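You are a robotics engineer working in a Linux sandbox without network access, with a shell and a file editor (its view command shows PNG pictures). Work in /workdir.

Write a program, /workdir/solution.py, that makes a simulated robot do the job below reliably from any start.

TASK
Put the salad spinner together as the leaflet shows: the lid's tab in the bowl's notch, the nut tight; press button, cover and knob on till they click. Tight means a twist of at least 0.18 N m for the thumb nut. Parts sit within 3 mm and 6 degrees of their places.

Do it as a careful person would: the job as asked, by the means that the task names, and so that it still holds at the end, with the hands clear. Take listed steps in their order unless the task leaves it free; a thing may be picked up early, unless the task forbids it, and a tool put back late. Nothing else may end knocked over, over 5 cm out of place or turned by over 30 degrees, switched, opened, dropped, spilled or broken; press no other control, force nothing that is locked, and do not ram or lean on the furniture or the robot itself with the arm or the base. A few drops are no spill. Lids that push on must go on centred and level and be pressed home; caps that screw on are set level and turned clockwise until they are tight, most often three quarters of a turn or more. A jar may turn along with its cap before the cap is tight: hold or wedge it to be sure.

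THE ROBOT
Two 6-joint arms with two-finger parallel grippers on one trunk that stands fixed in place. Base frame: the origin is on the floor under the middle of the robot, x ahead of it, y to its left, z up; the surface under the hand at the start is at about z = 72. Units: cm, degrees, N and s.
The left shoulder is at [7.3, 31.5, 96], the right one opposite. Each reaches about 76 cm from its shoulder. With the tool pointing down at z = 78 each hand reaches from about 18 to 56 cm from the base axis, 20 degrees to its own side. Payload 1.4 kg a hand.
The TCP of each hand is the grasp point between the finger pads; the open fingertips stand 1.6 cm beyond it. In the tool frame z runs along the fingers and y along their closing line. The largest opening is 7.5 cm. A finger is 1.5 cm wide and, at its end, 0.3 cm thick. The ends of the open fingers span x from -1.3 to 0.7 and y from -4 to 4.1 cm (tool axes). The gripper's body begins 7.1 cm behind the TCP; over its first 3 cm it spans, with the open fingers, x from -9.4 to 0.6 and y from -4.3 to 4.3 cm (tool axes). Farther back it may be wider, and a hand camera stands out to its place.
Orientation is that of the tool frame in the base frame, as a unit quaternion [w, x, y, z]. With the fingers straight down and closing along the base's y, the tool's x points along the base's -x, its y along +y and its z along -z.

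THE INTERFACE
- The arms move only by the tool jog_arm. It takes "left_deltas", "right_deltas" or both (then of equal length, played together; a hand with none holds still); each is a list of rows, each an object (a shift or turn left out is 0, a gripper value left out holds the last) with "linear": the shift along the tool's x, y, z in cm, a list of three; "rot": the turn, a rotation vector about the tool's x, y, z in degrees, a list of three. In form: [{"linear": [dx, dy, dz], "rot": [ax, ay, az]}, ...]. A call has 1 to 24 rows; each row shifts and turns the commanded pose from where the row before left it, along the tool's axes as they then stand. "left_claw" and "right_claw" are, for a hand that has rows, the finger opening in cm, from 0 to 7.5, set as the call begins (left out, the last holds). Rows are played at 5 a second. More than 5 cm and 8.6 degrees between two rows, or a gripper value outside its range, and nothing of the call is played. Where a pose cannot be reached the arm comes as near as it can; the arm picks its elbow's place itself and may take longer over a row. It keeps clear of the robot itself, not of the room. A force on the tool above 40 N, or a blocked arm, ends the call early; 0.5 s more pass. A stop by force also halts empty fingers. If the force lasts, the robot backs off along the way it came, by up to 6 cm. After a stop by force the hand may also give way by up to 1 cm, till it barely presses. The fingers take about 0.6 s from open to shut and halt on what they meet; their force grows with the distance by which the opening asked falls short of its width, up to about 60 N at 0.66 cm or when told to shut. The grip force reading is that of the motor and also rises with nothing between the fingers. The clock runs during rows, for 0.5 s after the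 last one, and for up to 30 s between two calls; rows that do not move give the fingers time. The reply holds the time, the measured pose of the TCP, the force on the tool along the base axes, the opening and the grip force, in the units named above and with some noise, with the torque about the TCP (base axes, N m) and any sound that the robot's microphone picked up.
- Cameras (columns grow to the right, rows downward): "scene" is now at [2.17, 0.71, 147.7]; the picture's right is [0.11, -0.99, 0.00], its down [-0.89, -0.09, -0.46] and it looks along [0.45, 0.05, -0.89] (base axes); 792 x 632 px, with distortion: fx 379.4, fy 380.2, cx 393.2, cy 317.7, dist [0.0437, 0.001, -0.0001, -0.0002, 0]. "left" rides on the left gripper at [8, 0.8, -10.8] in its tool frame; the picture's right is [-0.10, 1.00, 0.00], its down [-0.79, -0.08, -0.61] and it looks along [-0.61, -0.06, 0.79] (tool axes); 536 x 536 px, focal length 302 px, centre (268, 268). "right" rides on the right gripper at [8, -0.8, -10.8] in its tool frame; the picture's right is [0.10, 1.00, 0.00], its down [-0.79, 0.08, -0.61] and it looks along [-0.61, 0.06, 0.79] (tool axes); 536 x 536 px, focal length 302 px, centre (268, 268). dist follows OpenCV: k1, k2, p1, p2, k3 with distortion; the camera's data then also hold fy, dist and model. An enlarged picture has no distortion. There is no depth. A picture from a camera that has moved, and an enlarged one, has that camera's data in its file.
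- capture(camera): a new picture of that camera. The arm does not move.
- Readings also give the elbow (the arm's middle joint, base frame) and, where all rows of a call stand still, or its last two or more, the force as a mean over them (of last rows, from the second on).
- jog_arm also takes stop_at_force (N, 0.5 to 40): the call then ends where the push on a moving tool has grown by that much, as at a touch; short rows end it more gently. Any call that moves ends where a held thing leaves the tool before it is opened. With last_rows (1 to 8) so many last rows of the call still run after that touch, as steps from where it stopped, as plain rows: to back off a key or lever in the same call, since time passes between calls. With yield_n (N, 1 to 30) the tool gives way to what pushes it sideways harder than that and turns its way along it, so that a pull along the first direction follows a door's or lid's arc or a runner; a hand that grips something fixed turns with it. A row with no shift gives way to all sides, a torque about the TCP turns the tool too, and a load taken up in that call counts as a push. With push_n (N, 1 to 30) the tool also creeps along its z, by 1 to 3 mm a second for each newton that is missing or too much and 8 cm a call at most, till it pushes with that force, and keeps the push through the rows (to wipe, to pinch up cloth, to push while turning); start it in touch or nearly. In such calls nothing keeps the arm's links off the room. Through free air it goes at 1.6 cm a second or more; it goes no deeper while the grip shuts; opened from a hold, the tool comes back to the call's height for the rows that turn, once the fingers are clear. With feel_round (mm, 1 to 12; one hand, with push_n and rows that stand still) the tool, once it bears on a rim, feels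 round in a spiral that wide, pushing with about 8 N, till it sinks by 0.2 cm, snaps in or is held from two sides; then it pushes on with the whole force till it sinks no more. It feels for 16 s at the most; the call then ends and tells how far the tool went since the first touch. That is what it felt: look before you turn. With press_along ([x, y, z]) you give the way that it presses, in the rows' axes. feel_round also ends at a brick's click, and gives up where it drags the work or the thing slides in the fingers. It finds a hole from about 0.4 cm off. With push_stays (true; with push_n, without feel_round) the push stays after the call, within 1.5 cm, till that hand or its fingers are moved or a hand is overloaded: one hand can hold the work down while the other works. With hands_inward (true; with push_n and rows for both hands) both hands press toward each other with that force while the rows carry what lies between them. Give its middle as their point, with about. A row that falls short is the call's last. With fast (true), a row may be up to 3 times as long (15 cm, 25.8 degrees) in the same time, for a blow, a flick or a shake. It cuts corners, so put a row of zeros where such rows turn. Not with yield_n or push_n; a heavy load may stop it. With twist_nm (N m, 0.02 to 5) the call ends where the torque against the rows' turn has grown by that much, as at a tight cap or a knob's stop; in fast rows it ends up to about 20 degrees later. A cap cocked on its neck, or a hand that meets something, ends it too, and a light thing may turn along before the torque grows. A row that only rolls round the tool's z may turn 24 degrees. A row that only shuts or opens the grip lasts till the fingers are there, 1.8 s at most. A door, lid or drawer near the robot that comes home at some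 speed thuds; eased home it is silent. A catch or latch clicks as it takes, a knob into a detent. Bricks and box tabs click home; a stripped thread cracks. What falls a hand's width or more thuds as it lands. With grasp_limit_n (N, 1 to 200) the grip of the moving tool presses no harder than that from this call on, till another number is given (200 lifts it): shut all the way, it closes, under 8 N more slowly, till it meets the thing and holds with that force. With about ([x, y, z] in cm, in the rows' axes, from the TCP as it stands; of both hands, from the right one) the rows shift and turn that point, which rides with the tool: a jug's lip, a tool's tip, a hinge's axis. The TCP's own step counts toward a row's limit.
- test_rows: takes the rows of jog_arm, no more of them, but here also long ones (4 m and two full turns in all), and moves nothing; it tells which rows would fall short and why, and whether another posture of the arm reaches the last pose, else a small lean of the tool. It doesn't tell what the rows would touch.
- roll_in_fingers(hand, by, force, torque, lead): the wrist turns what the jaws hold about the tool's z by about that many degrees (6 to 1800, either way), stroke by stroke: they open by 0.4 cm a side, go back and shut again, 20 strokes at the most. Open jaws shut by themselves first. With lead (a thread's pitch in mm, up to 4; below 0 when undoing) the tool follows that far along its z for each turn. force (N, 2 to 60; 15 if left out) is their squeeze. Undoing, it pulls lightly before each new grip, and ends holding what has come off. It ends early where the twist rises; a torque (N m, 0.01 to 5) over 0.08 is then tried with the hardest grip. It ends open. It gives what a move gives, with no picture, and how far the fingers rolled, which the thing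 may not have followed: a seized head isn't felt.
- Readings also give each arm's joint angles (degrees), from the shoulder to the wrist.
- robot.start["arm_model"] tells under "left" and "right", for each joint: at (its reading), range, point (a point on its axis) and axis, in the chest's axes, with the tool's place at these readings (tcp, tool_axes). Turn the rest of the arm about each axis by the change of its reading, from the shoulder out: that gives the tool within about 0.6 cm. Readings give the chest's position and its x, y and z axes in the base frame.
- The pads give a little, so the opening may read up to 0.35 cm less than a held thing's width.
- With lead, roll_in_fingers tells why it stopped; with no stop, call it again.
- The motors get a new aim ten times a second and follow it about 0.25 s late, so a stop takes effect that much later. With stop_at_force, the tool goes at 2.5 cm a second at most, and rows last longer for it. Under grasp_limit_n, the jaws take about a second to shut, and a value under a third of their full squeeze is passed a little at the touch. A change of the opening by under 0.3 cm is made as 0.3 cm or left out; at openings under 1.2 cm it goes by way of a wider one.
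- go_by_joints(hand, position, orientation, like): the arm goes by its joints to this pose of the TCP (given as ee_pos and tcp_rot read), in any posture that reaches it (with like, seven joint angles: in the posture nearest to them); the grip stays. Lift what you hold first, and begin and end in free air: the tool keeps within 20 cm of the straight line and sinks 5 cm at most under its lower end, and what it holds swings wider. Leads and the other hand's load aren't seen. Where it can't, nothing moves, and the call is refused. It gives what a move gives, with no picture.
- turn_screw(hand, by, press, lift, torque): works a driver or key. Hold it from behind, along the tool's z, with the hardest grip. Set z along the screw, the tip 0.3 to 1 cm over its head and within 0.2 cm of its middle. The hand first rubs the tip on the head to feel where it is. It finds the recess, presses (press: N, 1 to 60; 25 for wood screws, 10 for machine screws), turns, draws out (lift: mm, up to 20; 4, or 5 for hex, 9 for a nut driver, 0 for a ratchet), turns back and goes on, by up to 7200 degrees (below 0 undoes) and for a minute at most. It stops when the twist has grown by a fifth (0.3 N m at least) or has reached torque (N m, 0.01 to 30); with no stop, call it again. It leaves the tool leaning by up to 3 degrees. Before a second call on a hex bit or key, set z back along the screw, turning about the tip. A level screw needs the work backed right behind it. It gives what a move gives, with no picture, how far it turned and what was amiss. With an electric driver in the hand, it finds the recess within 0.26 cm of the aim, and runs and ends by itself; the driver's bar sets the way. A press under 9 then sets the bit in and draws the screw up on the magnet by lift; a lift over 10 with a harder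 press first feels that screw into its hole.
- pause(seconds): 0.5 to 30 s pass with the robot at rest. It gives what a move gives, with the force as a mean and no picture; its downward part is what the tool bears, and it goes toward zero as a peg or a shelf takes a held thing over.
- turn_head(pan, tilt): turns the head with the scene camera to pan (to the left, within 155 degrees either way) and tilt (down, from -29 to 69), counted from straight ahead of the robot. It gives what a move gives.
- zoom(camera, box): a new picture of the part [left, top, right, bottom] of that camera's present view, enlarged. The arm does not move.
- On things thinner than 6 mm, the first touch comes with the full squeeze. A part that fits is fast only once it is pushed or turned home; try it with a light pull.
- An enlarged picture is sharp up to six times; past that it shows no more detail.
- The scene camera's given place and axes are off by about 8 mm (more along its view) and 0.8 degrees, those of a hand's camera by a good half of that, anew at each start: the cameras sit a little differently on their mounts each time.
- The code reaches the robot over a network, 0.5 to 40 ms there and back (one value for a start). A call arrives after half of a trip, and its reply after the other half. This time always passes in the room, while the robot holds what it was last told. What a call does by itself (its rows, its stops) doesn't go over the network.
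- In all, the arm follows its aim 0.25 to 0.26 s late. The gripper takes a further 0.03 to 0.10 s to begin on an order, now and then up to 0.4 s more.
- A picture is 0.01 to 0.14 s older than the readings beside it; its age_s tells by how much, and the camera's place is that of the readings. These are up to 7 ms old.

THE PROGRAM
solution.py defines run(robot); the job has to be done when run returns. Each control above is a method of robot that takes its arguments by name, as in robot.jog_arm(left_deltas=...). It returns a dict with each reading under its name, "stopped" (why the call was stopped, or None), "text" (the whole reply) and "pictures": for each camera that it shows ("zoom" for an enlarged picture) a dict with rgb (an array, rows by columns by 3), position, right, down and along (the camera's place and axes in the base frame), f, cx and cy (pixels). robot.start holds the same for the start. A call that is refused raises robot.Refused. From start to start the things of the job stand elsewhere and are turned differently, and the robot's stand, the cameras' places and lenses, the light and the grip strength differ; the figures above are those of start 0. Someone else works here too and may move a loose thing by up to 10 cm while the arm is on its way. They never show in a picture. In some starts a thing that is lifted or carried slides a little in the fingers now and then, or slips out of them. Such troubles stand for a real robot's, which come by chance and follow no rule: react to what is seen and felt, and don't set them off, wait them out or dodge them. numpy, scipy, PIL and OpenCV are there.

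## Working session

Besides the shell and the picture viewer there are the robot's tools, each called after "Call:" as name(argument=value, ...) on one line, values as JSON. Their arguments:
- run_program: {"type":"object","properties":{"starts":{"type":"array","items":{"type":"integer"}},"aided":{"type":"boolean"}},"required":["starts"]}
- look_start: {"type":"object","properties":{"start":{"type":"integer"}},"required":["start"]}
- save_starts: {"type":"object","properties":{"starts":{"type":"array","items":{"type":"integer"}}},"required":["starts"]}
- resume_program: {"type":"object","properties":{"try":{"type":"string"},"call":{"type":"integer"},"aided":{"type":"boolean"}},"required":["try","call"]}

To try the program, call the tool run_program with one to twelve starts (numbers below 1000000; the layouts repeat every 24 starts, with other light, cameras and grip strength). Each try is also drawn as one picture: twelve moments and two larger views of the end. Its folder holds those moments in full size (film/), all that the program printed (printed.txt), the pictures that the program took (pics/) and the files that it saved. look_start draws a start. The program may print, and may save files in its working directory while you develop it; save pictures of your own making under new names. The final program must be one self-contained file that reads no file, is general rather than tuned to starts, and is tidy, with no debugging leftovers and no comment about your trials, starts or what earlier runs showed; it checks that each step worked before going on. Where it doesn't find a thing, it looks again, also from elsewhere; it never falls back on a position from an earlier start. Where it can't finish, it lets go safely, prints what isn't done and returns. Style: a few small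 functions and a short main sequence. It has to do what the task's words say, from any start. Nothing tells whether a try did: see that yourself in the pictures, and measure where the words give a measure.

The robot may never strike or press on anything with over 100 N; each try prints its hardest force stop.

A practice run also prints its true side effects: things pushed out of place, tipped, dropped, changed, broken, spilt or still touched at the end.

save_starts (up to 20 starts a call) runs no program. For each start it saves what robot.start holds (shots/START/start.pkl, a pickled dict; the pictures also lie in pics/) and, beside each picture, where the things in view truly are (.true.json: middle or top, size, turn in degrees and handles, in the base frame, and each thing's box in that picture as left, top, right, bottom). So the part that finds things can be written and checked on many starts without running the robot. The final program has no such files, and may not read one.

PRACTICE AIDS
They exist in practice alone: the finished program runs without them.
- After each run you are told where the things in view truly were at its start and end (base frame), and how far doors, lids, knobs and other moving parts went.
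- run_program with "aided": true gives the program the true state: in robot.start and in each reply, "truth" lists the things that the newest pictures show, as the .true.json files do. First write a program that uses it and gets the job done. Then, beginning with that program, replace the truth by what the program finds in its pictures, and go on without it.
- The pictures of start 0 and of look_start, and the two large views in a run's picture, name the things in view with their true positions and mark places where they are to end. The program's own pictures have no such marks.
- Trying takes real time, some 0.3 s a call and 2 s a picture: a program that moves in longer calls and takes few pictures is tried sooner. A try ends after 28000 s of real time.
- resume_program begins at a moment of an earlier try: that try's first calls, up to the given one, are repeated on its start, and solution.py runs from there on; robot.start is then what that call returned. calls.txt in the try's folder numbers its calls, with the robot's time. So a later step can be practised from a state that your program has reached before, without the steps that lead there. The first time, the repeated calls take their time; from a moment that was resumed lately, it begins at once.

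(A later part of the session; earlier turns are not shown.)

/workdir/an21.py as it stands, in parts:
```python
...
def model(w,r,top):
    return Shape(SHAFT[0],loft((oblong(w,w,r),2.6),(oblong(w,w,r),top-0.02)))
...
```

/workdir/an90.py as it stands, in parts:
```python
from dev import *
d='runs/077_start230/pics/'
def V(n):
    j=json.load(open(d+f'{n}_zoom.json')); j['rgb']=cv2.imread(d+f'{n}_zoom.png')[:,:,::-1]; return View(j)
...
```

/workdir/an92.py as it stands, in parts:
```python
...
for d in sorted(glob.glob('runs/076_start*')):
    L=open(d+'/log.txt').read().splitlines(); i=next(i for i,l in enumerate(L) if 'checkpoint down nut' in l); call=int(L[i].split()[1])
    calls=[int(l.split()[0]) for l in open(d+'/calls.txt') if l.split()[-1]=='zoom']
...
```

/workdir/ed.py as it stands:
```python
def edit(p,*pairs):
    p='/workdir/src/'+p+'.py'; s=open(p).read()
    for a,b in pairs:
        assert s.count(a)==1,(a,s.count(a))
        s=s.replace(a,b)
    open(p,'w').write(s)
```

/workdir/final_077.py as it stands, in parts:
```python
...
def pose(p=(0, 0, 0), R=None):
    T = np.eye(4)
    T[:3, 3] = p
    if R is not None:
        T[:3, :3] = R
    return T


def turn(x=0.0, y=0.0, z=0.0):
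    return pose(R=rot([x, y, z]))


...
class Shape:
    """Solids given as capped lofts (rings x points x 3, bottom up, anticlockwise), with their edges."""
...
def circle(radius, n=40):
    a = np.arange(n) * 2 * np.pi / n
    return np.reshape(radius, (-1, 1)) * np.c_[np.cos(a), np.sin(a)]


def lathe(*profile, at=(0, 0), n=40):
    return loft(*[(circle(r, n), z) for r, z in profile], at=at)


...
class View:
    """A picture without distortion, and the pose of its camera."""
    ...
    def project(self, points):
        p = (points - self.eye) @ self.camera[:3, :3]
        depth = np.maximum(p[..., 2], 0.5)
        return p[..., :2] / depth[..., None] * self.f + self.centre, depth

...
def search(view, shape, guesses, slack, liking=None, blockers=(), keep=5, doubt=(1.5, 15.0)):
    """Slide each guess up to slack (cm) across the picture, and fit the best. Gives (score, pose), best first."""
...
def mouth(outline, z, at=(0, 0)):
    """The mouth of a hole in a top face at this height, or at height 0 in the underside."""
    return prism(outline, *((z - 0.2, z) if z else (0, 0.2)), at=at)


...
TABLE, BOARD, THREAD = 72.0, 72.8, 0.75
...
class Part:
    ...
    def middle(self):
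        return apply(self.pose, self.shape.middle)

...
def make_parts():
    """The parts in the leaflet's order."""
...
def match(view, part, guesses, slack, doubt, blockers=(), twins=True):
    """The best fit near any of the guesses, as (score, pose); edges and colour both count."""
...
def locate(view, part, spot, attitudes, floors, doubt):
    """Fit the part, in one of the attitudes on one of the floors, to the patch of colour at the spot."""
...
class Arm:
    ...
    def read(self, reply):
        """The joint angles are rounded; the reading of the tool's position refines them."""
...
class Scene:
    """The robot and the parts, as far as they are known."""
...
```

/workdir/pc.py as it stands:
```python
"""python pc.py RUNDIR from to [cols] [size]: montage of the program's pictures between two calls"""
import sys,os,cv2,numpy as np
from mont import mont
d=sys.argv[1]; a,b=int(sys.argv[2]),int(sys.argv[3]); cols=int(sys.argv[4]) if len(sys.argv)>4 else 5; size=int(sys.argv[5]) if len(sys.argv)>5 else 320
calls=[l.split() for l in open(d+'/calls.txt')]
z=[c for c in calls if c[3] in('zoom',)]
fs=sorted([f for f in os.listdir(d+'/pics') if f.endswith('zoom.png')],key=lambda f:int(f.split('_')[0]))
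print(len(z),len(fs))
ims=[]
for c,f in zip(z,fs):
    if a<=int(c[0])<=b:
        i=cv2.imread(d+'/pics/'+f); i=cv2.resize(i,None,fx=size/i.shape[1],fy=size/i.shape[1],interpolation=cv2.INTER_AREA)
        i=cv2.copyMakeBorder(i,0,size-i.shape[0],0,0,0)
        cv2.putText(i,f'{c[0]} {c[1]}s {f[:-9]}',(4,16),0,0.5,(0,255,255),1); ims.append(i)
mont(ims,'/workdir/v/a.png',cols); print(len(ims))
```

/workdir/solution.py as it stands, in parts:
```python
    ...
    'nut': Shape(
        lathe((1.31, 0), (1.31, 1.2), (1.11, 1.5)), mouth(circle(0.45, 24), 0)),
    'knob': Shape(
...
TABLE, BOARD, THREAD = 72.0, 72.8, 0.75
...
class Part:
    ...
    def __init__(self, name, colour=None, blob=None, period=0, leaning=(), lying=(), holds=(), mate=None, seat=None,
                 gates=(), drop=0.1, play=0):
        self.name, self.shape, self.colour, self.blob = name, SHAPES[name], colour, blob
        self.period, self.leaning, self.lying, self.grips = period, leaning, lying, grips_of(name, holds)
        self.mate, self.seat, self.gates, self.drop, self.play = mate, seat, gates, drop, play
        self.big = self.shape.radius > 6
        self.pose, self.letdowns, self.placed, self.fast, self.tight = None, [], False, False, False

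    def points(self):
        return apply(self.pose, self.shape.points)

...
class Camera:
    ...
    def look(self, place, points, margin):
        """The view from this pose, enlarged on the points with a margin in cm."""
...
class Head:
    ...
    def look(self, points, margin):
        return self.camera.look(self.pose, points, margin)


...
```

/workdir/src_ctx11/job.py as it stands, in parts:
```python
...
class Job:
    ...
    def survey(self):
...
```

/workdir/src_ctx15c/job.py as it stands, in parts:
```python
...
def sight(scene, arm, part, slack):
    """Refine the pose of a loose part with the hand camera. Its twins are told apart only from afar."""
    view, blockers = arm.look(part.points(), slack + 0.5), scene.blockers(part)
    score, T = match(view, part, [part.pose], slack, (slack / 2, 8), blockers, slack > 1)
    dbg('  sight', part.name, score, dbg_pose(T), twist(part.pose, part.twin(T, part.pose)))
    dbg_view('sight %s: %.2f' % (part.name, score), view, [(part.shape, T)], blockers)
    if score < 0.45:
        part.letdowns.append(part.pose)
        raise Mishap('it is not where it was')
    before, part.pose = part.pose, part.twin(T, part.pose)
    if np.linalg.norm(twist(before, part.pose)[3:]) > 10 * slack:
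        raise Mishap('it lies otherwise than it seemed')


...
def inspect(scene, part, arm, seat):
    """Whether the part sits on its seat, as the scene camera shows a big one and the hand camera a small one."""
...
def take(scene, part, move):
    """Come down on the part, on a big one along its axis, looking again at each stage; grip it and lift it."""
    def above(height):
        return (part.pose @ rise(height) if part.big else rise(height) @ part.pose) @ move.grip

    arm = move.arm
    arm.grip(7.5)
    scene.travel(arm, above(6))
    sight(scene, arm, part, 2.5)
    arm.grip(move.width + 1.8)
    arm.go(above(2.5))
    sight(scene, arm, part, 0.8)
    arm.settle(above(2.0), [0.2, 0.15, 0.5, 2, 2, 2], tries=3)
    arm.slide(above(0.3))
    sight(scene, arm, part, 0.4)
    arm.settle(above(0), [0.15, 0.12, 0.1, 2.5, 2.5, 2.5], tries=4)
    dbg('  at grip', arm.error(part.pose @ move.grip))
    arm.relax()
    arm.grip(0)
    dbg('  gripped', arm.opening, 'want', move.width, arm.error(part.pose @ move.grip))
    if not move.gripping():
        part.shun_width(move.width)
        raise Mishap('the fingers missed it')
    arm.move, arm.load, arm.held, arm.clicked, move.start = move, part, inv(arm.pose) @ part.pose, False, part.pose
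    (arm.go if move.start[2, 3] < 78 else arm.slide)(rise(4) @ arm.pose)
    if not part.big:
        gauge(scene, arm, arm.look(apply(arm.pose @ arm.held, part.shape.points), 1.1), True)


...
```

View /workdir/v/a.png

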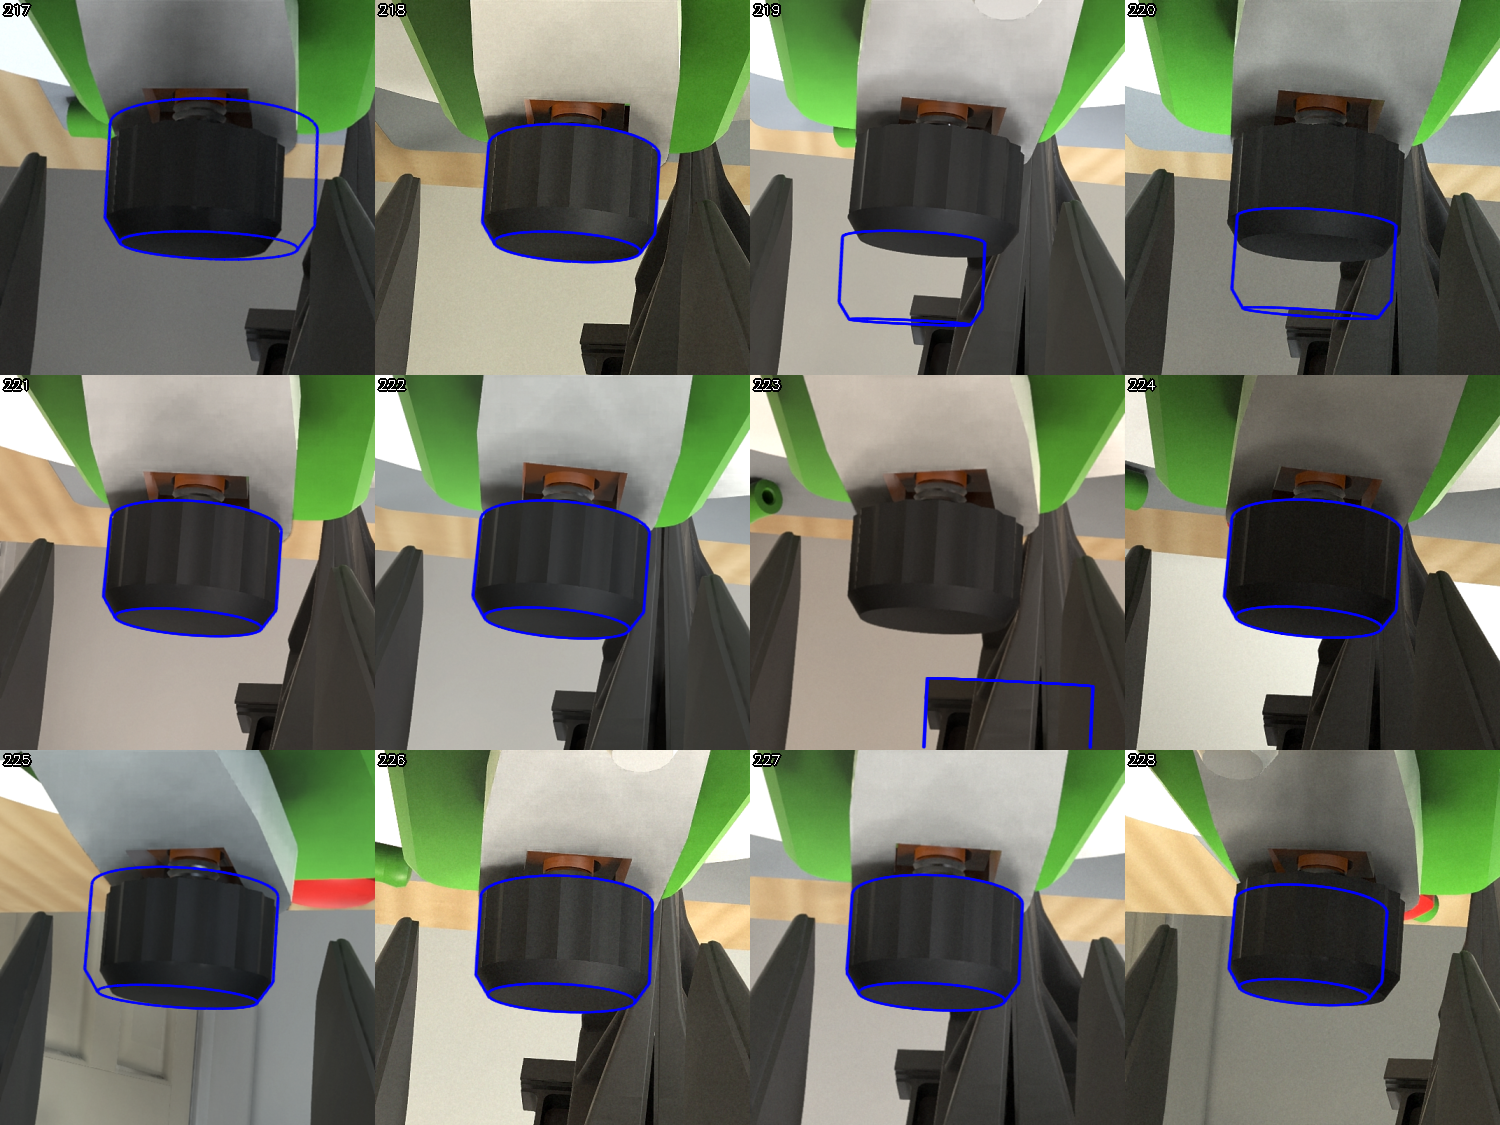

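```bash
cd /workdir && sed -i 's/call=int(L\[i\].split()\[1\])/call=int(L[i].split()[0])/' an92.py && python an92.py
```

```text
217 lid 0.29 crank 0.40 (-0.25 0.40 -0.14 t2.9 y-10.2) nut 0.32 [-1.99 -0.18  0.97] tilt 4.7 depth 11.58 |  down [ 0.19  0.02 -0.06 -0.02  0.2   1.3 ]
218 lid 0.33 crank 0.58 (-0.80 0.02 -0.20 t12.7 y-2.4) nut 0.79 [ 0.67  1.38 -1.05] tilt 2.3 depth 14.41 |  down [ 0.14  0.   -0.05 -0.06 -0.04 -0.36]
219 lid 0.71 crank 0.73 (0.01 -0.11 0.47 t13.3 y1.0) nut 0.79 [ 0.15  0.1  -0.06] tilt 0.1 depth 14.22 |  down [ 0.12  0.01 -0.03  0.14  0.27 -0.61]
220 lid 0.25 crank 0.47 (-0.55 0.67 -1.12 t9.0 y-4.3) nut 0.40 [-0.9   0.76  0.01] tilt 4.5 depth 16.29 |  down [ 0.16  0.02 -0.1   0.12  0.09 -0.97]
221 lid 0.77 crank 0.72 (0.11 -0.18 0.51 t13.9 y0.7) nut 0.78 [ 0.14  0.11 -0.05] tilt 0.2 depth 13.95 |  down [ 0.13  0.02 -0.04  0.21  0.28 -0.59]
222 lid 0.75 crank 0.72 (0.04 -0.15 0.31 t9.8 y0.1) nut 0.80 [ 0.18  0.12 -0.07] tilt 0.0 depth 14.26 |  down [ 0.14  0.   -0.05  0.02  0.21 -0.66]
223 lid 0.74 crank 0.59 (0.07 -0.06 0.53 t13.4 y12.1) nut 0.78 [ 0.23  0.07 -0.13] tilt 0.1 depth 15.27 |  down [ 0.16  0.02 -0.1  -0.25  0.24 -0.04]
224 lid 0.75 crank 0.73 (0.08 -0.13 0.57 t14.4 y-0.9) nut 0.79 [ 0.18  0.08 -0.1 ] tilt 0.2 depth 15.23 |  down [ 0.14  0.02 -0.08  0.01  0.15 -0.6 ]
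225 lid 0.43 crank 0.70 (-0.38 -0.38 0.63 t10.8 y-5.2) nut 0.72 [-0.12  0.65  0.07] tilt 4.1 depth 14.81 |  down [ 0.1   0.01  0.01 -0.12  0.26  0.24]
226 lid 0.65 crank 0.75 (0.06 -0.06 0.42 t12.2 y0.5) nut 0.77 [ 0.17  0.12 -0.06] tilt 0.1 depth 15.32 |  down [ 0.12  0.01 -0.03 -0.01  0.17 -0.14]
227 lid 0.29 crank 0.36 (-0.81 0.16 0.22 t12.9 y-1.6) nut 0.43 [-0.27  1.42  0.35] tilt 6.4 depth 13.91 |  down [ 0.13  0.03 -0.05 -0.04  0.48  0.17]
228 lid 0.25 crank 0.54 (0.12 -0.14 1.10 t8.5 y-8.2) nut 0.75 [-0.68  0.52  1.17] tilt 2.1 depth 15.00 |  down [ 0.1  -0.01 -0.01  0.12  0.14  0.23]
```

View /workdir/v/a.png

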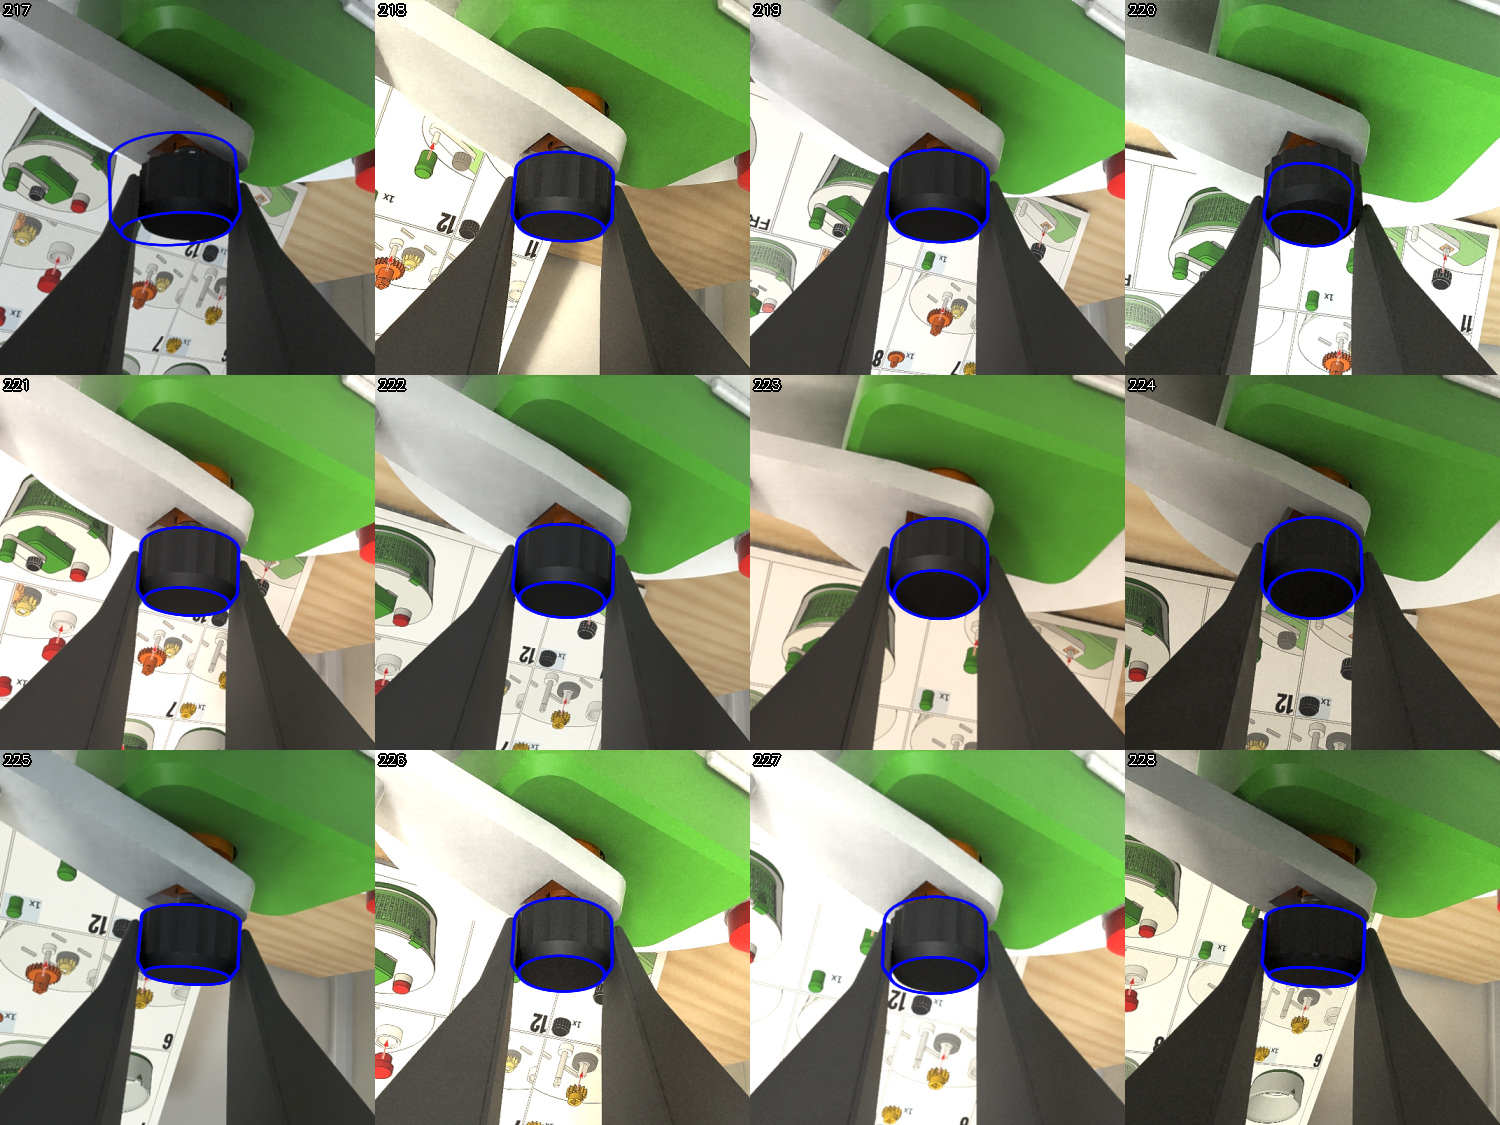

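```bash
cd /workdir && cp -r src src_ctx16
cat > an93.py <<'E'
from an90 import *
def shrink(v,k):
    if k>=1: return v
    n=int(round(v.size[0]*k)); k=n/v.size[0]
    return View(dict(rgb=cv2.resize(v.rgb,(n,n),interpolation=cv2.INTER_AREA),f=v.f*k,cx=(v.centre[0]+.5)*k,cy=(v.centre[1]+.5)*k),v.camera)
for mouth_r in (0.45,0.53):
  nut.shape=Shape(lathe((1.31, 0), (1.31, 1.2), (1.11, 1.5)), mouth(circle(mouth_r, 24), 0))
  for res in (200,80,70,60,50):
    out=[]
    for n,att in ((703,180),(707,180),(710,180),(720,180),(724,180),(633,0),(637,0),(640,0),(646,0)):
        v=V(n); spot=v.eye+v.camera[:3,:3]@np.r_[(v.size/2-v.centre)/v.f,1]*10
        s,T=locate(v,nut,spot,[turn(y=att)],[72.4 if att else 72.8 if n<646 else 76.8],(3,8))
        w=shrink(v,res/(v.f/v.project(T[:3,3])[1]))
        sc,T2=match(w,nut,[T],0.8,(0.4,8))
        out.append('%.2f/%.2f'%(sc,np.linalg.norm(T2[:3,3]-v.eye)))
    print(mouth_r,res,*out)
E
python an93.py; grep -n "THREAD" src/*.py; cat src/debug.py | sed -n 1,124p
```

```text
0.45 200 0.66/19.99 0.49/16.07 0.31/14.16 0.64/19.96 0.48/16.70 0.79/18.38 0.77/16.15 0.76/14.79 0.64/14.58
0.45 80 0.66/19.99 0.57/16.06 0.40/14.15 0.64/19.96 0.53/16.72 0.79/18.38 0.79/16.16 0.78/14.81 0.67/14.60
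0.45 70 0.66/19.99 0.61/16.06 0.44/14.12 0.64/19.96 0.57/16.75 0.79/18.38 0.80/16.16 0.79/14.82 0.70/14.61
0.45 60 0.66/19.99 0.66/16.05 0.48/14.11 0.64/19.95 0.62/16.76 0.79/18.38 0.82/16.17 0.81/14.83 0.73/14.62
0.45 50 0.71/19.98 0.72/16.03 0.53/14.07 0.70/19.95 0.67/16.76 0.81/18.40 0.84/16.18 0.83/14.84 0.76/14.65
0.53 200 0.70/19.87 0.55/15.83 0.35/13.93 0.71/19.98 0.55/16.63 0.79/18.38 0.76/16.15 0.76/14.80 0.64/14.59
0.53 80 0.70/19.87 0.63/15.83 0.47/13.93 0.71/19.98 0.62/16.65 0.79/18.38 0.78/16.16 0.78/14.81 0.67/14.61
0.53 70 0.70/19.87 0.68/15.84 0.50/13.93 0.71/19.98 0.66/16.65 0.79/18.38 0.80/16.16 0.79/14.82 0.70/14.61
0.53 60 0.70/19.86 0.73/15.83 0.55/13.93 0.71/19.98 0.70/16.66 0.79/18.38 0.82/16.18 0.81/14.83 0.72/14.62
0.53 50 0.75/19.86 0.79/15.86 0.60/13.93 0.75/19.99 0.75/16.68 0.81/18.40 0.84/16.19 0.83/14.84 0.76/14.65
src/job.py:382:    dbg('  nut', score, (T - nut.pose)[:3, 3], 'height', T[2, 3] - scene.seats(nut)[0][2, 3] + THREAD)
src/job.py:388:    return T[2, 3] - scene.seats(nut)[0][2, 3] + THREAD
src/parts.py:3:TABLE, BOARD, THREAD = 72.0, 72.8, 0.75
src/parts.py:135:             mate='lid', seat=(*AXLE, 4.37 + THREAD), gates=[(0.4, 0.06)], drop=0.05),
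import pickle, time, base64, os, traceback
np.set_printoptions(precision=2, suppress=True, linewidth=220)
DBG = dict(level=LEVEL_VALUE, t=0.0, calls=0, views=[], moves=[], robot=None, t0=time.time(), stop=STOP_VALUE, log=open('log.txt', 'w'))


def dbg(*args, level=1):
    if level <= DBG['level']:
        print('%4d %4.0f' % (DBG['calls'], DBG['t']), *[('%.2f' % a if isinstance(a, float) else a) for a in args], flush=True, file=DBG['log'])


def dbg_pose(T):
    return '(%.2f %.2f %.2f t%.1f y%.1f)' % (*T[:3, 3], tilt(T), yaw_of(T))


def dbg_reply(arm, reply):
    DBG['moves'].append(dict(call=DBG['calls'], side=arm.side, aim=inverse(arm.side, arm.aim), q=arm.q, load=arm.load and arm.load.name,
                             **{k[len(arm.side) + 1:]: v for k, v in reply.items() if k.startswith(arm.side + '_')}))


def dbg_view(name, view, items, blockers=(), only=True):
    if not only:
        return
    small = view.rgb[:, :, ::-1].copy()
    for n, (sh, T) in enumerate(items):
        P, _ = outline(view, sh, T, [x for m, x in enumerate(items) if m != n] + list(blockers), 350)
        for u in view.project(apply(T, P))[0]:
            cv2.circle(small, (int(u[0] * 16), int(u[1] * 16)), 12, [(255, 0, 0), (255, 0, 255), (255, 255, 0), (0, 0, 255)][n % 4], -1, cv2.LINE_AA, 4)
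    text = '%d %s' % (DBG['calls'], name)
    cv2.putText(small, text, (3, 18), 0, 0.6, (0, 0, 0), 3); cv2.putText(small, text, (3, 18), 0, 0.6, (255, 255, 255), 1)
    cv2.imwrite('v%04d_%s.jpg' % (DBG['calls'], name.split(':')[0].replace(' ', '_')), small, [1, 80])
    names = {id(s): n for n, s in SHAPES.items()}
    DBG['views'].append(dict(call=DBG['calls'], name=name, camera=view.camera, f=view.f, centre=view.centre, items=[(names.get(id(s)), T) for s, T in items],
                             blockers=[(names.get(id(s)), T) for s, T in blockers], arms=[(a.pose, a.opening, a.q) for a in DBG['job'].arms]))


def dbg_truth(*names):
    found = ['%s %s t%s y%s' % (t['name'].split()[-1], t['centre'], t.get('tilt'), t.get('yaw')) for t in DBG['robot'].last.get('truth', []) if any(n in t['name'] for n in names)]
    if found:
        dbg('   TRUTH', ' | '.join(found))


class DbgRobot:
    def __init__(self, robot, start=None):
        self._r, self.start, self.Refused, self.last = robot, start or robot.start, robot.Refused, robot.start

    def __getattr__(self, name):
        f = getattr(self._r, name)

        def call(**kw):
            DBG['calls'] += 1
            r = self.last = f(**kw)
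            DBG['t'] = r.get('t', DBG['t'])
            known = ('t:', 'left_', 'right_', 'chest', 'head pan', 'truth')
            extra = [l[:200] for l in r['text'].splitlines() if l.strip() and not l.startswith(known) and not any(w in l for w in ('joints allow', 'stops so far', 'of its own'))]
            if extra:
                dbg('   REPLY', name, extra)
            return r
        return call


def dbg_checkpoint(job, name, move=None):
    start = dict(DBG['robot'].start)
    start['pictures'] = {k: {**v, 'rgb': v['rgb'].shape} for k, v in start['pictures'].items()}
    start.pop('truth', None); start.pop('arm_model', None); start['text'] = ''
    simple = lambda o: {k: v for k, v in vars(o).items() if k not in ('robot', 'camera', 'reply', 'move', 'load') and isinstance(v, (np.ndarray, float, int, bool, str, type(None)))}
    state = dict(start=start, calls=DBG['calls'], head=(job.head.pose, job.head.camera.f, job.head.camera.centre, job.head.camera.size), arms=[simple(a) for a in job.arms],
                 parts={n: dict(pose=p.pose, placed=p.placed, fast=p.fast, tight=p.tight) for n, p in job.parts.items()}, name=name, facing=job.facing,
                 move=move and (move.arm.load.name, move.arm.side, move.grip, move.width, move.goal, move.start, move.home))
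    pickle.dump(state, open('ck_%s.pkl' % name.replace(' ', '_'), 'wb'))
    dbg('== checkpoint', name, 'real %.0f' % (time.time() - DBG['t0']), 'cpu %.0f' % time.process_time())
    if name.replace(' ', '_') == DBG['stop']:
        raise KeyboardInterrupt


def dbg_begin(job):
    DBG['job'] = job


def dbg_main(run_job):
    def run(robot):
        try:
            if RESUME_VALUE:
                state = pickle.loads(base64.b64decode(RESUME_VALUE))
                start = state['start']
                start['pictures'] = {k: {**v, 'rgb': np.zeros(v['rgb'], np.uint8)} for k, v in start['pictures'].items()}
                r = DBG['robot'] = DbgRobot(robot, start)
                DBG['calls'] = state['calls']
                job = Scene(r)
                job.head = Head.__new__(Head)
                job.head.camera = Camera(r, 'scene', start['pictures']['scene'])
                job.head.pose, job.head.camera.f, job.head.camera.centre, job.head.camera.size = state['head']
                for a, s in zip(job.arms, state['arms']):
                    vars(a).update(s)
                for n, s in state['parts'].items():
                    vars(job.parts[n]).update(s)
                DBG['job'] = job
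                job.bowl.placed = True
                job.facing = state.get('facing', -89.0)
                job.move = None
                if state.get('move'):
                    n, side, grip, width, goal, start, home = state['move']
                    arm = job.arms[side == 'right']
                    arm.load, job.move = job.parts[n], Move(0, arm, grip, width, start, goal, home)
                    arm.move = job.move
                    if 'experiment' not in globals():
                        put(job, arm.load, job.move) if home else lay(job, arm, goal)
                        job.park(arm)
                        dbg_checkpoint(job, n)
                (experiment if 'experiment' in globals() else assemble)(job)
            else:
                DBG['robot'] = DbgRobot(robot)
                run_job(DBG['robot'])
        except KeyboardInterrupt:
            print('stopped early')
        except Exception:
            print(traceback.format_exc()[-300:]); dbg(traceback.format_exc())
        finally:
            pickle.dump(DBG['views'], open('views.pkl', 'wb'))
            pickle.dump(DBG['moves'], open('moves.pkl', 'wb'))
            print('real time %.0f s, cpu %.0f s, calls %d' % (time.time() - DBG['t0'], time.process_time(), DBG['calls']))
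    return run


run = dbg_main(run)
```

```bash
cd /workdir && python - <<'E'
from ed import edit
edit('parts',("TABLE, BOARD, THREAD = 72.0, 72.8, 0.75","TABLE, BOARD, THREAD = 72.0, 72.8, 0.6"),
 ("        self.big = self.shape.radius > 6\n","        self.big = self.shape.radius > 6\n        # Enlarged too much, the nut's flutes would not match its round model.\n        self.margin = 3 if name == 'nut' else 0\n"))
edit('models',("mouth(circle(0.45, 24), 0)","mouth(circle(0.53, 24), 0)"))
edit('job',("arm.look(part.points(), slack + 0.5)","arm.look(part.points(), slack + 0.5 + part.margin)"),
 ("part.shape.points), 1.1), True)","part.shape.points), 1.1 + part.margin), True)"))
E
grep -n "margin" src/job.py; grep -n "dbg" src/job.py | tail -20; cat src/exp_on.py; sed -n 1050,1245p solution.py
```

```text
7:    view, blockers = arm.look(part.points(), slack + 0.5 + part.margin), scene.blockers(part)
126:        gauge(scene, arm, arm.look(apply(arm.pose @ arm.held, part.shape.points), 1.1 + part.margin), True)
264:        dbg('  DROP', score, (T - seat)[:3, 3], tilt(T))
265:        dbg_view('drop: %.2f' % score, view, [(basket.shape, T)], [arm.blocker(0.5)])
279:    dbg('  down', -arm.error(move.goal @ inv(arm.held), arm.held[:3, 3]))
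280:    dbg_checkpoint(scene, 'down ' + part.name, move)
320:    dbg('  swivel', needed, effort(lid.pose), effort(goal), dbg_pose(goal))
332:    dbg('  swivel', arm.side, move.cost, move.grip[:3, 3], arm.joints(lid.pose @ move.grip))
342:    dbg('  gripped', arm.opening, 'want', move.width, arm.error(lid.pose @ move.grip))
347:            dbg('  slid', arm.q - q, DBG['moves'][-1]['ft_force'])
362:        dbg_checkpoint(scene, 'held ' + part.name, move)
382:    dbg('  nut', score, (T - nut.pose)[:3, 3], 'height', T[2, 3] - scene.seats(nut)[0][2, 3] + THREAD)
383:    dbg_view('nut: %.2f' % score, view, [(nut.shape, T)], [arm.blocker()])
399:    dbg('     at', len(path), arm.error(arm.place(path[0]), TIP)[:3], 'shim', apply(arm.shim, nut.pose[:3, 3]) - nut.pose[:3, 3])
404:    dbg_truth('nut', 'bowl', 'crank arm')
419:    dbg('  touched', arm.error(spot, TIP))
422:        dbg('  hold', force, DBG['moves'][-1]['ft_force'], arm.error(spot, TIP))
454:            dbg('  MISHAP', thing.name, str(mishap))
465:            dbg_checkpoint(scene, part.name)
470:            dbg_checkpoint(scene, 'tight')
486:        dbg_checkpoint(scene, 'survey')
490:        dbg('  STOPPED', str(trouble))

def experiment(scene):
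    for arm in scene.arms:
        arm.relax()
        arm.grip(7.5)
        arm.parked = True
    assemble(scene)

def solids(things):
    """Each loft of the (shape, pose, wall) things as a box with round corners; with a wall, as a tube."""
    frames, sizes = [], []
    for shape, T, wall in things:
        for points in (piece.reshape(-1, 3) for piece in shape.lofts):
            middle, half = (points.max(0) + points.min(0)) / 2, np.ptp(points, axis=0) / 2
            corner = (half[:2].sum() - np.abs(points - middle)[:, :2].sum(1).max()) / (2 - np.sqrt(2))
            frames.append(inv(T @ pose(middle)))
            sizes.append([*half, min(corner, *half[:2]), wall or 99])
    return np.array(frames), np.array(sizes)


@functools.cache
def hand_points(opening):
    """Points on the hand, its wrist's motor and its camera's line of sight, each with the room it needs."""
    shares = np.r_[0:2:0.2, 2:3.01:0.125]
    rings = np.array([np.interp(shares, range(4), column) for column in FINGER.reshape(4, -1).T]).T.reshape(-1, 4, 3)
    one = np.concatenate([np.linspace(rings[:, a], rings[:, b], 4) for a, b in ((0, 1), (3, 2))]).reshape(-1, 3)
    one = np.c_[one + [0, opening / 2, 0], 0.1 + 0.1 * np.maximum(-one[:, 2], 0)]
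    body = [[x, y, z, 1.5] for x in (-9.4, -6, -2.7, 0.6) for y in (-4.3, -1.5, 1.5, 4.3) for z in (-7.5, -11, -15)]
    camera = [[8.5, 0, -11.4, 3.1], [4, 0, -10.5, 2.0], *([8 * s, 0, -10.8 * s, 0.2] for s in (0.35, 0.5, 0.65, 0.8))]
    wrist = [[x - 4.4, y, -16.6, 4.0] for x, y in circle(6.3, 12)[3:10]]
    return np.concatenate([one, one * [1, -1, 1, 1], body, camera, wrist])


def room(T, hand, obstacles, floor):
    """How far the hand, in this pose, stays clear of the obstacles and of the floor."""
    points, need = apply(T, hand[:, :3]), hand[:, 3]
    frames, sizes = obstacles
    near = np.linalg.norm(frames[:, :3] @ T[:, 3], axis=1) < np.linalg.norm(sizes[:, :3], axis=1) + 24
    frames, sizes = frames[near], sizes[near, None]
    d = np.abs(points @ frames[:, :3, :3].transpose(0, 2, 1) + frames[:, None, :3, 3]) - sizes[..., :3]
    flat = d[..., :2] + sizes[..., 3:4]
    side = np.linalg.norm(np.maximum(flat, 0), axis=2) + np.minimum(flat.max(2), 0) - sizes[..., 3]
    side = np.maximum(side, -side - sizes[..., 4])
    distance = np.hypot(np.maximum(side, 0), np.maximum(d[..., 2], 0)) + np.minimum(np.maximum(side, d[..., 2]), 0)
    ground = points[:, 2] - np.where(need > 1.4, BOARD, floor)
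    return (np.minimum(distance.min(0, initial=99), ground) - need).min()


def awkwardness(arm, T):
    """What it costs to hold the tool in these poses; endless near the joints' limits."""
    q, slope = arm.joints(T), T[..., 2, 2]
    cost = (q[..., 4] / 45) ** 2 + (q[..., 5] / 65) ** 2 + (np.maximum(-30 - q[..., 2], 0) / 9) ** 2
    cost = cost + 9 * np.maximum(0.8 + slope, 0) ** 2
    return np.where(((q > LOW + 6) & (q < HIGH - 6)).all(-1) & (slope < -0.3), cost, np.inf)


def screening(T, eye, point):
    """What it costs that the wrist, in these tool poses, stands between the eye and the point."""
    wrist = T[..., :3, :3] @ [-4.4, 0, -14] + T[..., :3, 3]
    return (np.maximum(15 - np.linalg.norm(np.cross(wrist - eye, unit(point - eye)), axis=-1), 0) / 5) ** 2


def cheapest(costs, limit):
    """The indices of the costs under the limit, cheapest first."""
    under = np.nonzero(costs < limit)
    return np.transpose(under)[np.argsort(costs[under])]


def free_spots(view, part, others):
    """For either side and the middle, a place near the robot where the table looks bare and even."""
    spots, reach = [], part.shape.radius + 1.5
    disc = np.concatenate([np.c_[circle(r, 30), np.zeros(30)] for r in np.linspace(0.3, reach, 8)])
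    for wish in ((35, 25), (35, 0), (35, -25)):
        places = np.mgrid[-5:13:1.5, -13:13.1:1.5, :1].reshape(3, -1).T + [*wish, BOARD]
        colours = np.log(view.sample(view.project(places[:, None] + disc)[0]) + 10)
        colours -= 0.7 * colours.mean(2, keepdims=True)
        uneven = np.linalg.norm(colours - np.median(colours, axis=1, keepdims=True), axis=2).max(1)
        gaps = [np.linalg.norm((places - other.middle())[:, :2], axis=1) - other.shape.radius for other in others]
        costs = 30 * np.maximum(uneven - 0.1, 0) + np.linalg.norm(places[:, :2] - wish, axis=1) / 8
        costs += np.maximum(reach + 5 - np.min(gaps, axis=0), 0) / 2
        spots.append((costs.min(), places[costs.argmin()]))
    return [spot for cost, spot in spots if cost < max(3, min(spots, key=first)[0] + 0.5)]


class Move:
    """A way to take a part from its start to a goal: to its seat if it goes home, else to a spot on the table."""

    def __init__(self, cost, arm, grip, width, start, goal, home):
        self.cost, self.arm, self.grip, self.width = cost, arm, grip, width
        self.start, self.goal, self.home = start, goal, home

    def gripping(self):
        return max(self.width - 0.6, 0.1) < self.arm.opening < self.width + 0.6


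class Planner:
    """Chooses the least awkward way to move a part, with room for the hand at both ends."""

    def __init__(self, arms, part, seats, obstacles, eye):
        self.arms, self.part, self.seats, self.obstacles = arms, part, np.array(seats), obstacles
        self.grips, self.widths, self.ranks = part.grips
        self.around, self.known = solids(obstacles), {}
        hands = self.seats[:, None] @ self.grips
        self.seating = 1.6 * self.holding(hands)
        if part.name == 'basket':
            self.seating += screening(hands, eye, apply(seats[0], part.shape.middle))
        if not part.big and part.name != 'cover':
            # The hand camera of a hand that leans far sees the lid too much from the side.
            self.seating += (np.maximum(139 - tilt(hands), 0) / 7) ** 2
        self.plenty = 7 + min(self.seating.min(), 20)

    def holding(self, poses):
        return np.array([awkwardness(arm, poses) for arm in self.arms])

    def squeeze(self, T, opening, things, floor):
        """What it costs that the hand has little room; it may brush a thing only as a last resort."""
        gap = room(T, hand_points(min(opening, 7.5)), things, floor)
        return np.inf if gap < -0.4 else 8 - 20 * gap if gap < 0 else 3 * max(0.15 - gap, 0)

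    def taking(self, start):
        """The squeeze, by grip, of taking the part from this pose."""
        things = solids(self.obstacles + [(self.part.shape, start, None)] * (self.part.name != 'basket'))
        on_edge = min(abs(tilt(start) - flat) for flat in (0, 180, *self.part.lying)) > 4
        floor = min(apply(start, self.part.shape.points)[:, 2].min() + 0.6 * on_edge, BOARD + 2)
        return lambda k: self.squeeze(start @ self.grips[k], self.widths[k] + 1.4, things, floor)

    def leaving(self, a, k):
        """The cost of the best seat for this arm and grip, and that seat."""
        best = np.inf, None
        for s, in cheapest(self.seating[a, :, k], self.seating[a, :, k].min() + 1):
            T = rise(self.part.drop) @ self.seats[s] @ self.grips[k]
            key = (np.round(T, 2) + 0.0).tobytes(), self.widths[k]
            if key not in self.known and self.part.name != 'basket':
                self.known[key] = self.squeeze(T, self.widths[k] + 0.7, self.around, TABLE)
            best = min(best, (self.seating[a, s, k] + self.known.get(key, 0), self.seats[s]), key=first)
        return best

    def direct(self, start, limit=np.inf):
        """The best move from the start to a seat, or None if it would cost more than the limit."""
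        costs, taking, best = self.holding(start @ self.grips) + self.ranks, self.taking(start), None
        bounds = costs + self.seating.min(1)
        for a, k in cheapest(bounds, limit):
            if bounds[a, k] >= limit:
                break
            cost, seat = self.leaving(a, k)
            if cost + costs[a, k] < limit and (cost := cost + costs[a, k] + taking(k)) < limit:
                limit, best = cost, Move(cost, self.arms[a], self.grips[k], self.widths[k], start, seat, True)
        return best

    def toppling(self, start, turns):
        """The tilts at which the part, let go so turned, comes to rest, and what that costs."""
        part, tilts = self.part, tilt(turns)
        rests = np.where((tilts < 45) | (part.name == 'crank'), 0, part.lying[0])
        slack = abs(tilts - np.where(rests, np.maximum(rests, 85), 0))
        costs = np.minimum((slack / 14) ** 2, 0.5 + slack / 12)
        costs[slack >= np.where(rests, 21, SWAY.get(part.name, 21))] = np.inf
        # A part is laid on its side only on its way to standing upright.
        costs[self.upright(start) & (rests > 0)] = np.inf
        return rests, costs

    def upright(self, T):
        return tilt(T) < (100 if self.part.name == 'cover' else 45)

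    def remaining(self, start, goal, rest, spot, limit):
        """What is left to do once the part, let go in the goal's pose, has settled at this tilt."""
        settled = pose(R=rot(unit(np.cross(UP, goal[:3, 2])) * (rest - tilt(goal)))) @ goal
        later = self.direct(resting(self.part, settled, *spot, BOARD), min(limit, self.plenty))
        # With no way home from there, upright is best, and next to it lying with the top toward the robot.
        return later.cost if later else self.plenty + rest / 60 * (2 + goal[0, 2]) + 6 * self.upright(start)

    def detour(self, start, spots, limit):
        """The best move to one of the spots, counting what is left to do from there."""
        part, taking, best, seen = self.part, self.taking(start), None, set()
        costs = self.holding(start @ self.grips) + self.ranks
        for k in np.nonzero(costs.min(0) < limit)[0]:
            costs[:, k] += taking(k)
        usable = np.nonzero(costs.min(0) < limit)[0]
        hands = np.array([hand_pose(spot + 2 * UP, heading, lean)
                          for spot in spots for heading in ROUND for lean in range(-50, 51, 10)])
        turns = hands[:, None, :3, :3] @ self.grips[usable, :3, :3].transpose(0, 2, 1)
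        rests, toppling = self.toppling(start, turns)
        bounds = costs[:, None, usable] + self.holding(hands)[..., None] + 1.5 + toppling
        ahead = np.where(rests[..., None], turns[..., 2], turns[..., 0])
        headings = np.degrees(np.arctan2(ahead[..., 1], ahead[..., 0]))
        kinds = np.round(headings % np.where(rests, 360, part.period or 1) / 20)
        for a, h, u in cheapest(bounds, limit):
            spot, k = hands[h, :2, 3], usable[u]
            kind = *spot, rests[h, u], kinds[h, u]
            if bounds[a, h, u] >= limit or kind in seen:
                continue
            goal = resting(part, pose(R=turns[h, u]), *spot, BOARD)
            cost = bounds[a, h, u] + self.squeeze(goal @ self.grips[k], self.widths[k] + 1.2, self.around, BOARD)
            if cost < limit:
                seen.add(kind)
                cost += self.remaining(start, goal, rests[h, u], spot, limit - cost)
            if cost < limit:
                limit, best = cost, Move(cost, self.arms[a], self.grips[k], self.widths[k], start, goal, False)
        return best


# ---------------------------------------------------------------- the scene

STAND = Shape(prism(oblong(50, 96), 74, 96, at=(-7, 0)))
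```

```bash
cd /workdir && python - <<'E'
from ed import edit
import re
print(re.search(r'def inspect.*?return part.placed',open('src/job.py').read(),re.S)[0])
E
cat > an94.py <<'E'
import json,glob,cv2,numpy as np
exec(open('final_077.py').read())
d='runs/077_start230/pics/'
def P(f):
    j=json.load(open(f[:-3]+'json')); j['rgb']=cv2.imread(f)[:,:,::-1]; return j
fs=sorted(glob.glob(d+'*.png'),key=lambda f:int(f.split('/')[-1].split('_')[0]))
print([f.split('/')[-1] for f in fs[:14]])
zs=iter([f for f in fs if 'zoom' in f])
class R:
    def turn_head(s,**k): pass
    def capture(s,**k): return {'pictures':{'scene':P([f for f in fs if 'scene' in f][-1])}}
    def zoom(s,**k): return {'pictures':{'zoom':P(next(zs))}}
sc=Scene.__new__(Scene); sc.robot=R(); sc.arms=[]; sc.parts=make_parts(); sc.bowl,sc.lid,sc.crank=sc.parts['bowl'],sc.parts['lid'],sc.parts['crank']
sc.survey()
print(repr(sc.head.pose.round(6).tolist())); print(sc.facing)
for n,p in sc.parts.items(): print(n,p.middle().round(2))
print(repr(sc.parts['knob'].pose.round(5).tolist()))
E
python an94.py
```

```text
def inspect(scene, part, arm, seat):
    """Whether the part sits on its seat, as the scene camera shows a big one and the hand camera a small one."""
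    part.pose = seat
    view = scene.head.look(part.points(), 1.5) if part.big else scene.register(arm, part, False)
    places, blockers = [seat @ T for T in (TIPPED if part is scene.crank else [turn()])], scene.blockers(part)
    score, T = match(view, part, places, 1.0, (0.5, 5), blockers)
    part.pose = min(places, key=lambda place: astray(T, place)[2])
    dbg('  INSPECT', part.name, score, dbg_pose(T), astray(T, part.pose), 'yaw', wrap(yaw_of(inv(seat) @ T), part.period or 1))
    dbg_view('inspect %s: %.2f' % (part.name, score), view, [(part.shape, T)], blockers)
    dbg_truth(part.name)
    limits = (0.6, 0.15, 0.8) if part.big else (0.3, 0.25, 8)
    part.placed = bool(score > 0.4 and np.all(astray(T, part.pose) < limits))
    if not part.placed:
        part.pose = T
    elif part.name in ('small gear', 'large gear'):
        part.pose = part.pose @ turn(z=wrap(yaw_of(inv(part.pose) @ T), part.period))
    return part.placed
['000_scene.png', '000_left.png', '000_right.png', '007_scene.png', '008_zoom.png', '009_zoom.png', '010_zoom.png', '011_zoom.png', '012_zoom.png', '013_zoom.png', '014_zoom.png', '015_zoom.png', '016_zoom.png', '017_zoom.png']
[[0.000368, -0.84252, 0.538666, 2.98], [-0.999962, -0.005008, -0.007151, 0.01], [0.008723, -0.538642, -0.842489, 147.64884], [0.0, 0.0, 0.0, 1.0]]
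-90.79446773331416
bowl [ 54.49 -11.85  76.96]
basket [ 56.55 -32.91  76.49]
drive plate [ 56.02 -54.12  75.71]
lid [55.52 13.39 76.21]
bush [46.11 29.69 73.1 ]
small gear [39.36  9.36 73.25]
large gear [36.45 22.77 74.16]
button [39.4  31.7  73.65]
cover [ 35.48 -30.34  74.58]
crank [ 37.94 -44.73  73.73]
nut [ 41.67 -49.62  73.16]
knob [55.48 29.55 73.59]
[[0.05148, -0.00837, 0.99864, 53.82914], [-0.06135, 0.99805, 0.01153, 29.52981], [-0.99679, -0.06186, 0.05087, 73.50874], [0.0, 0.0, 0.0, 1.0]]
```

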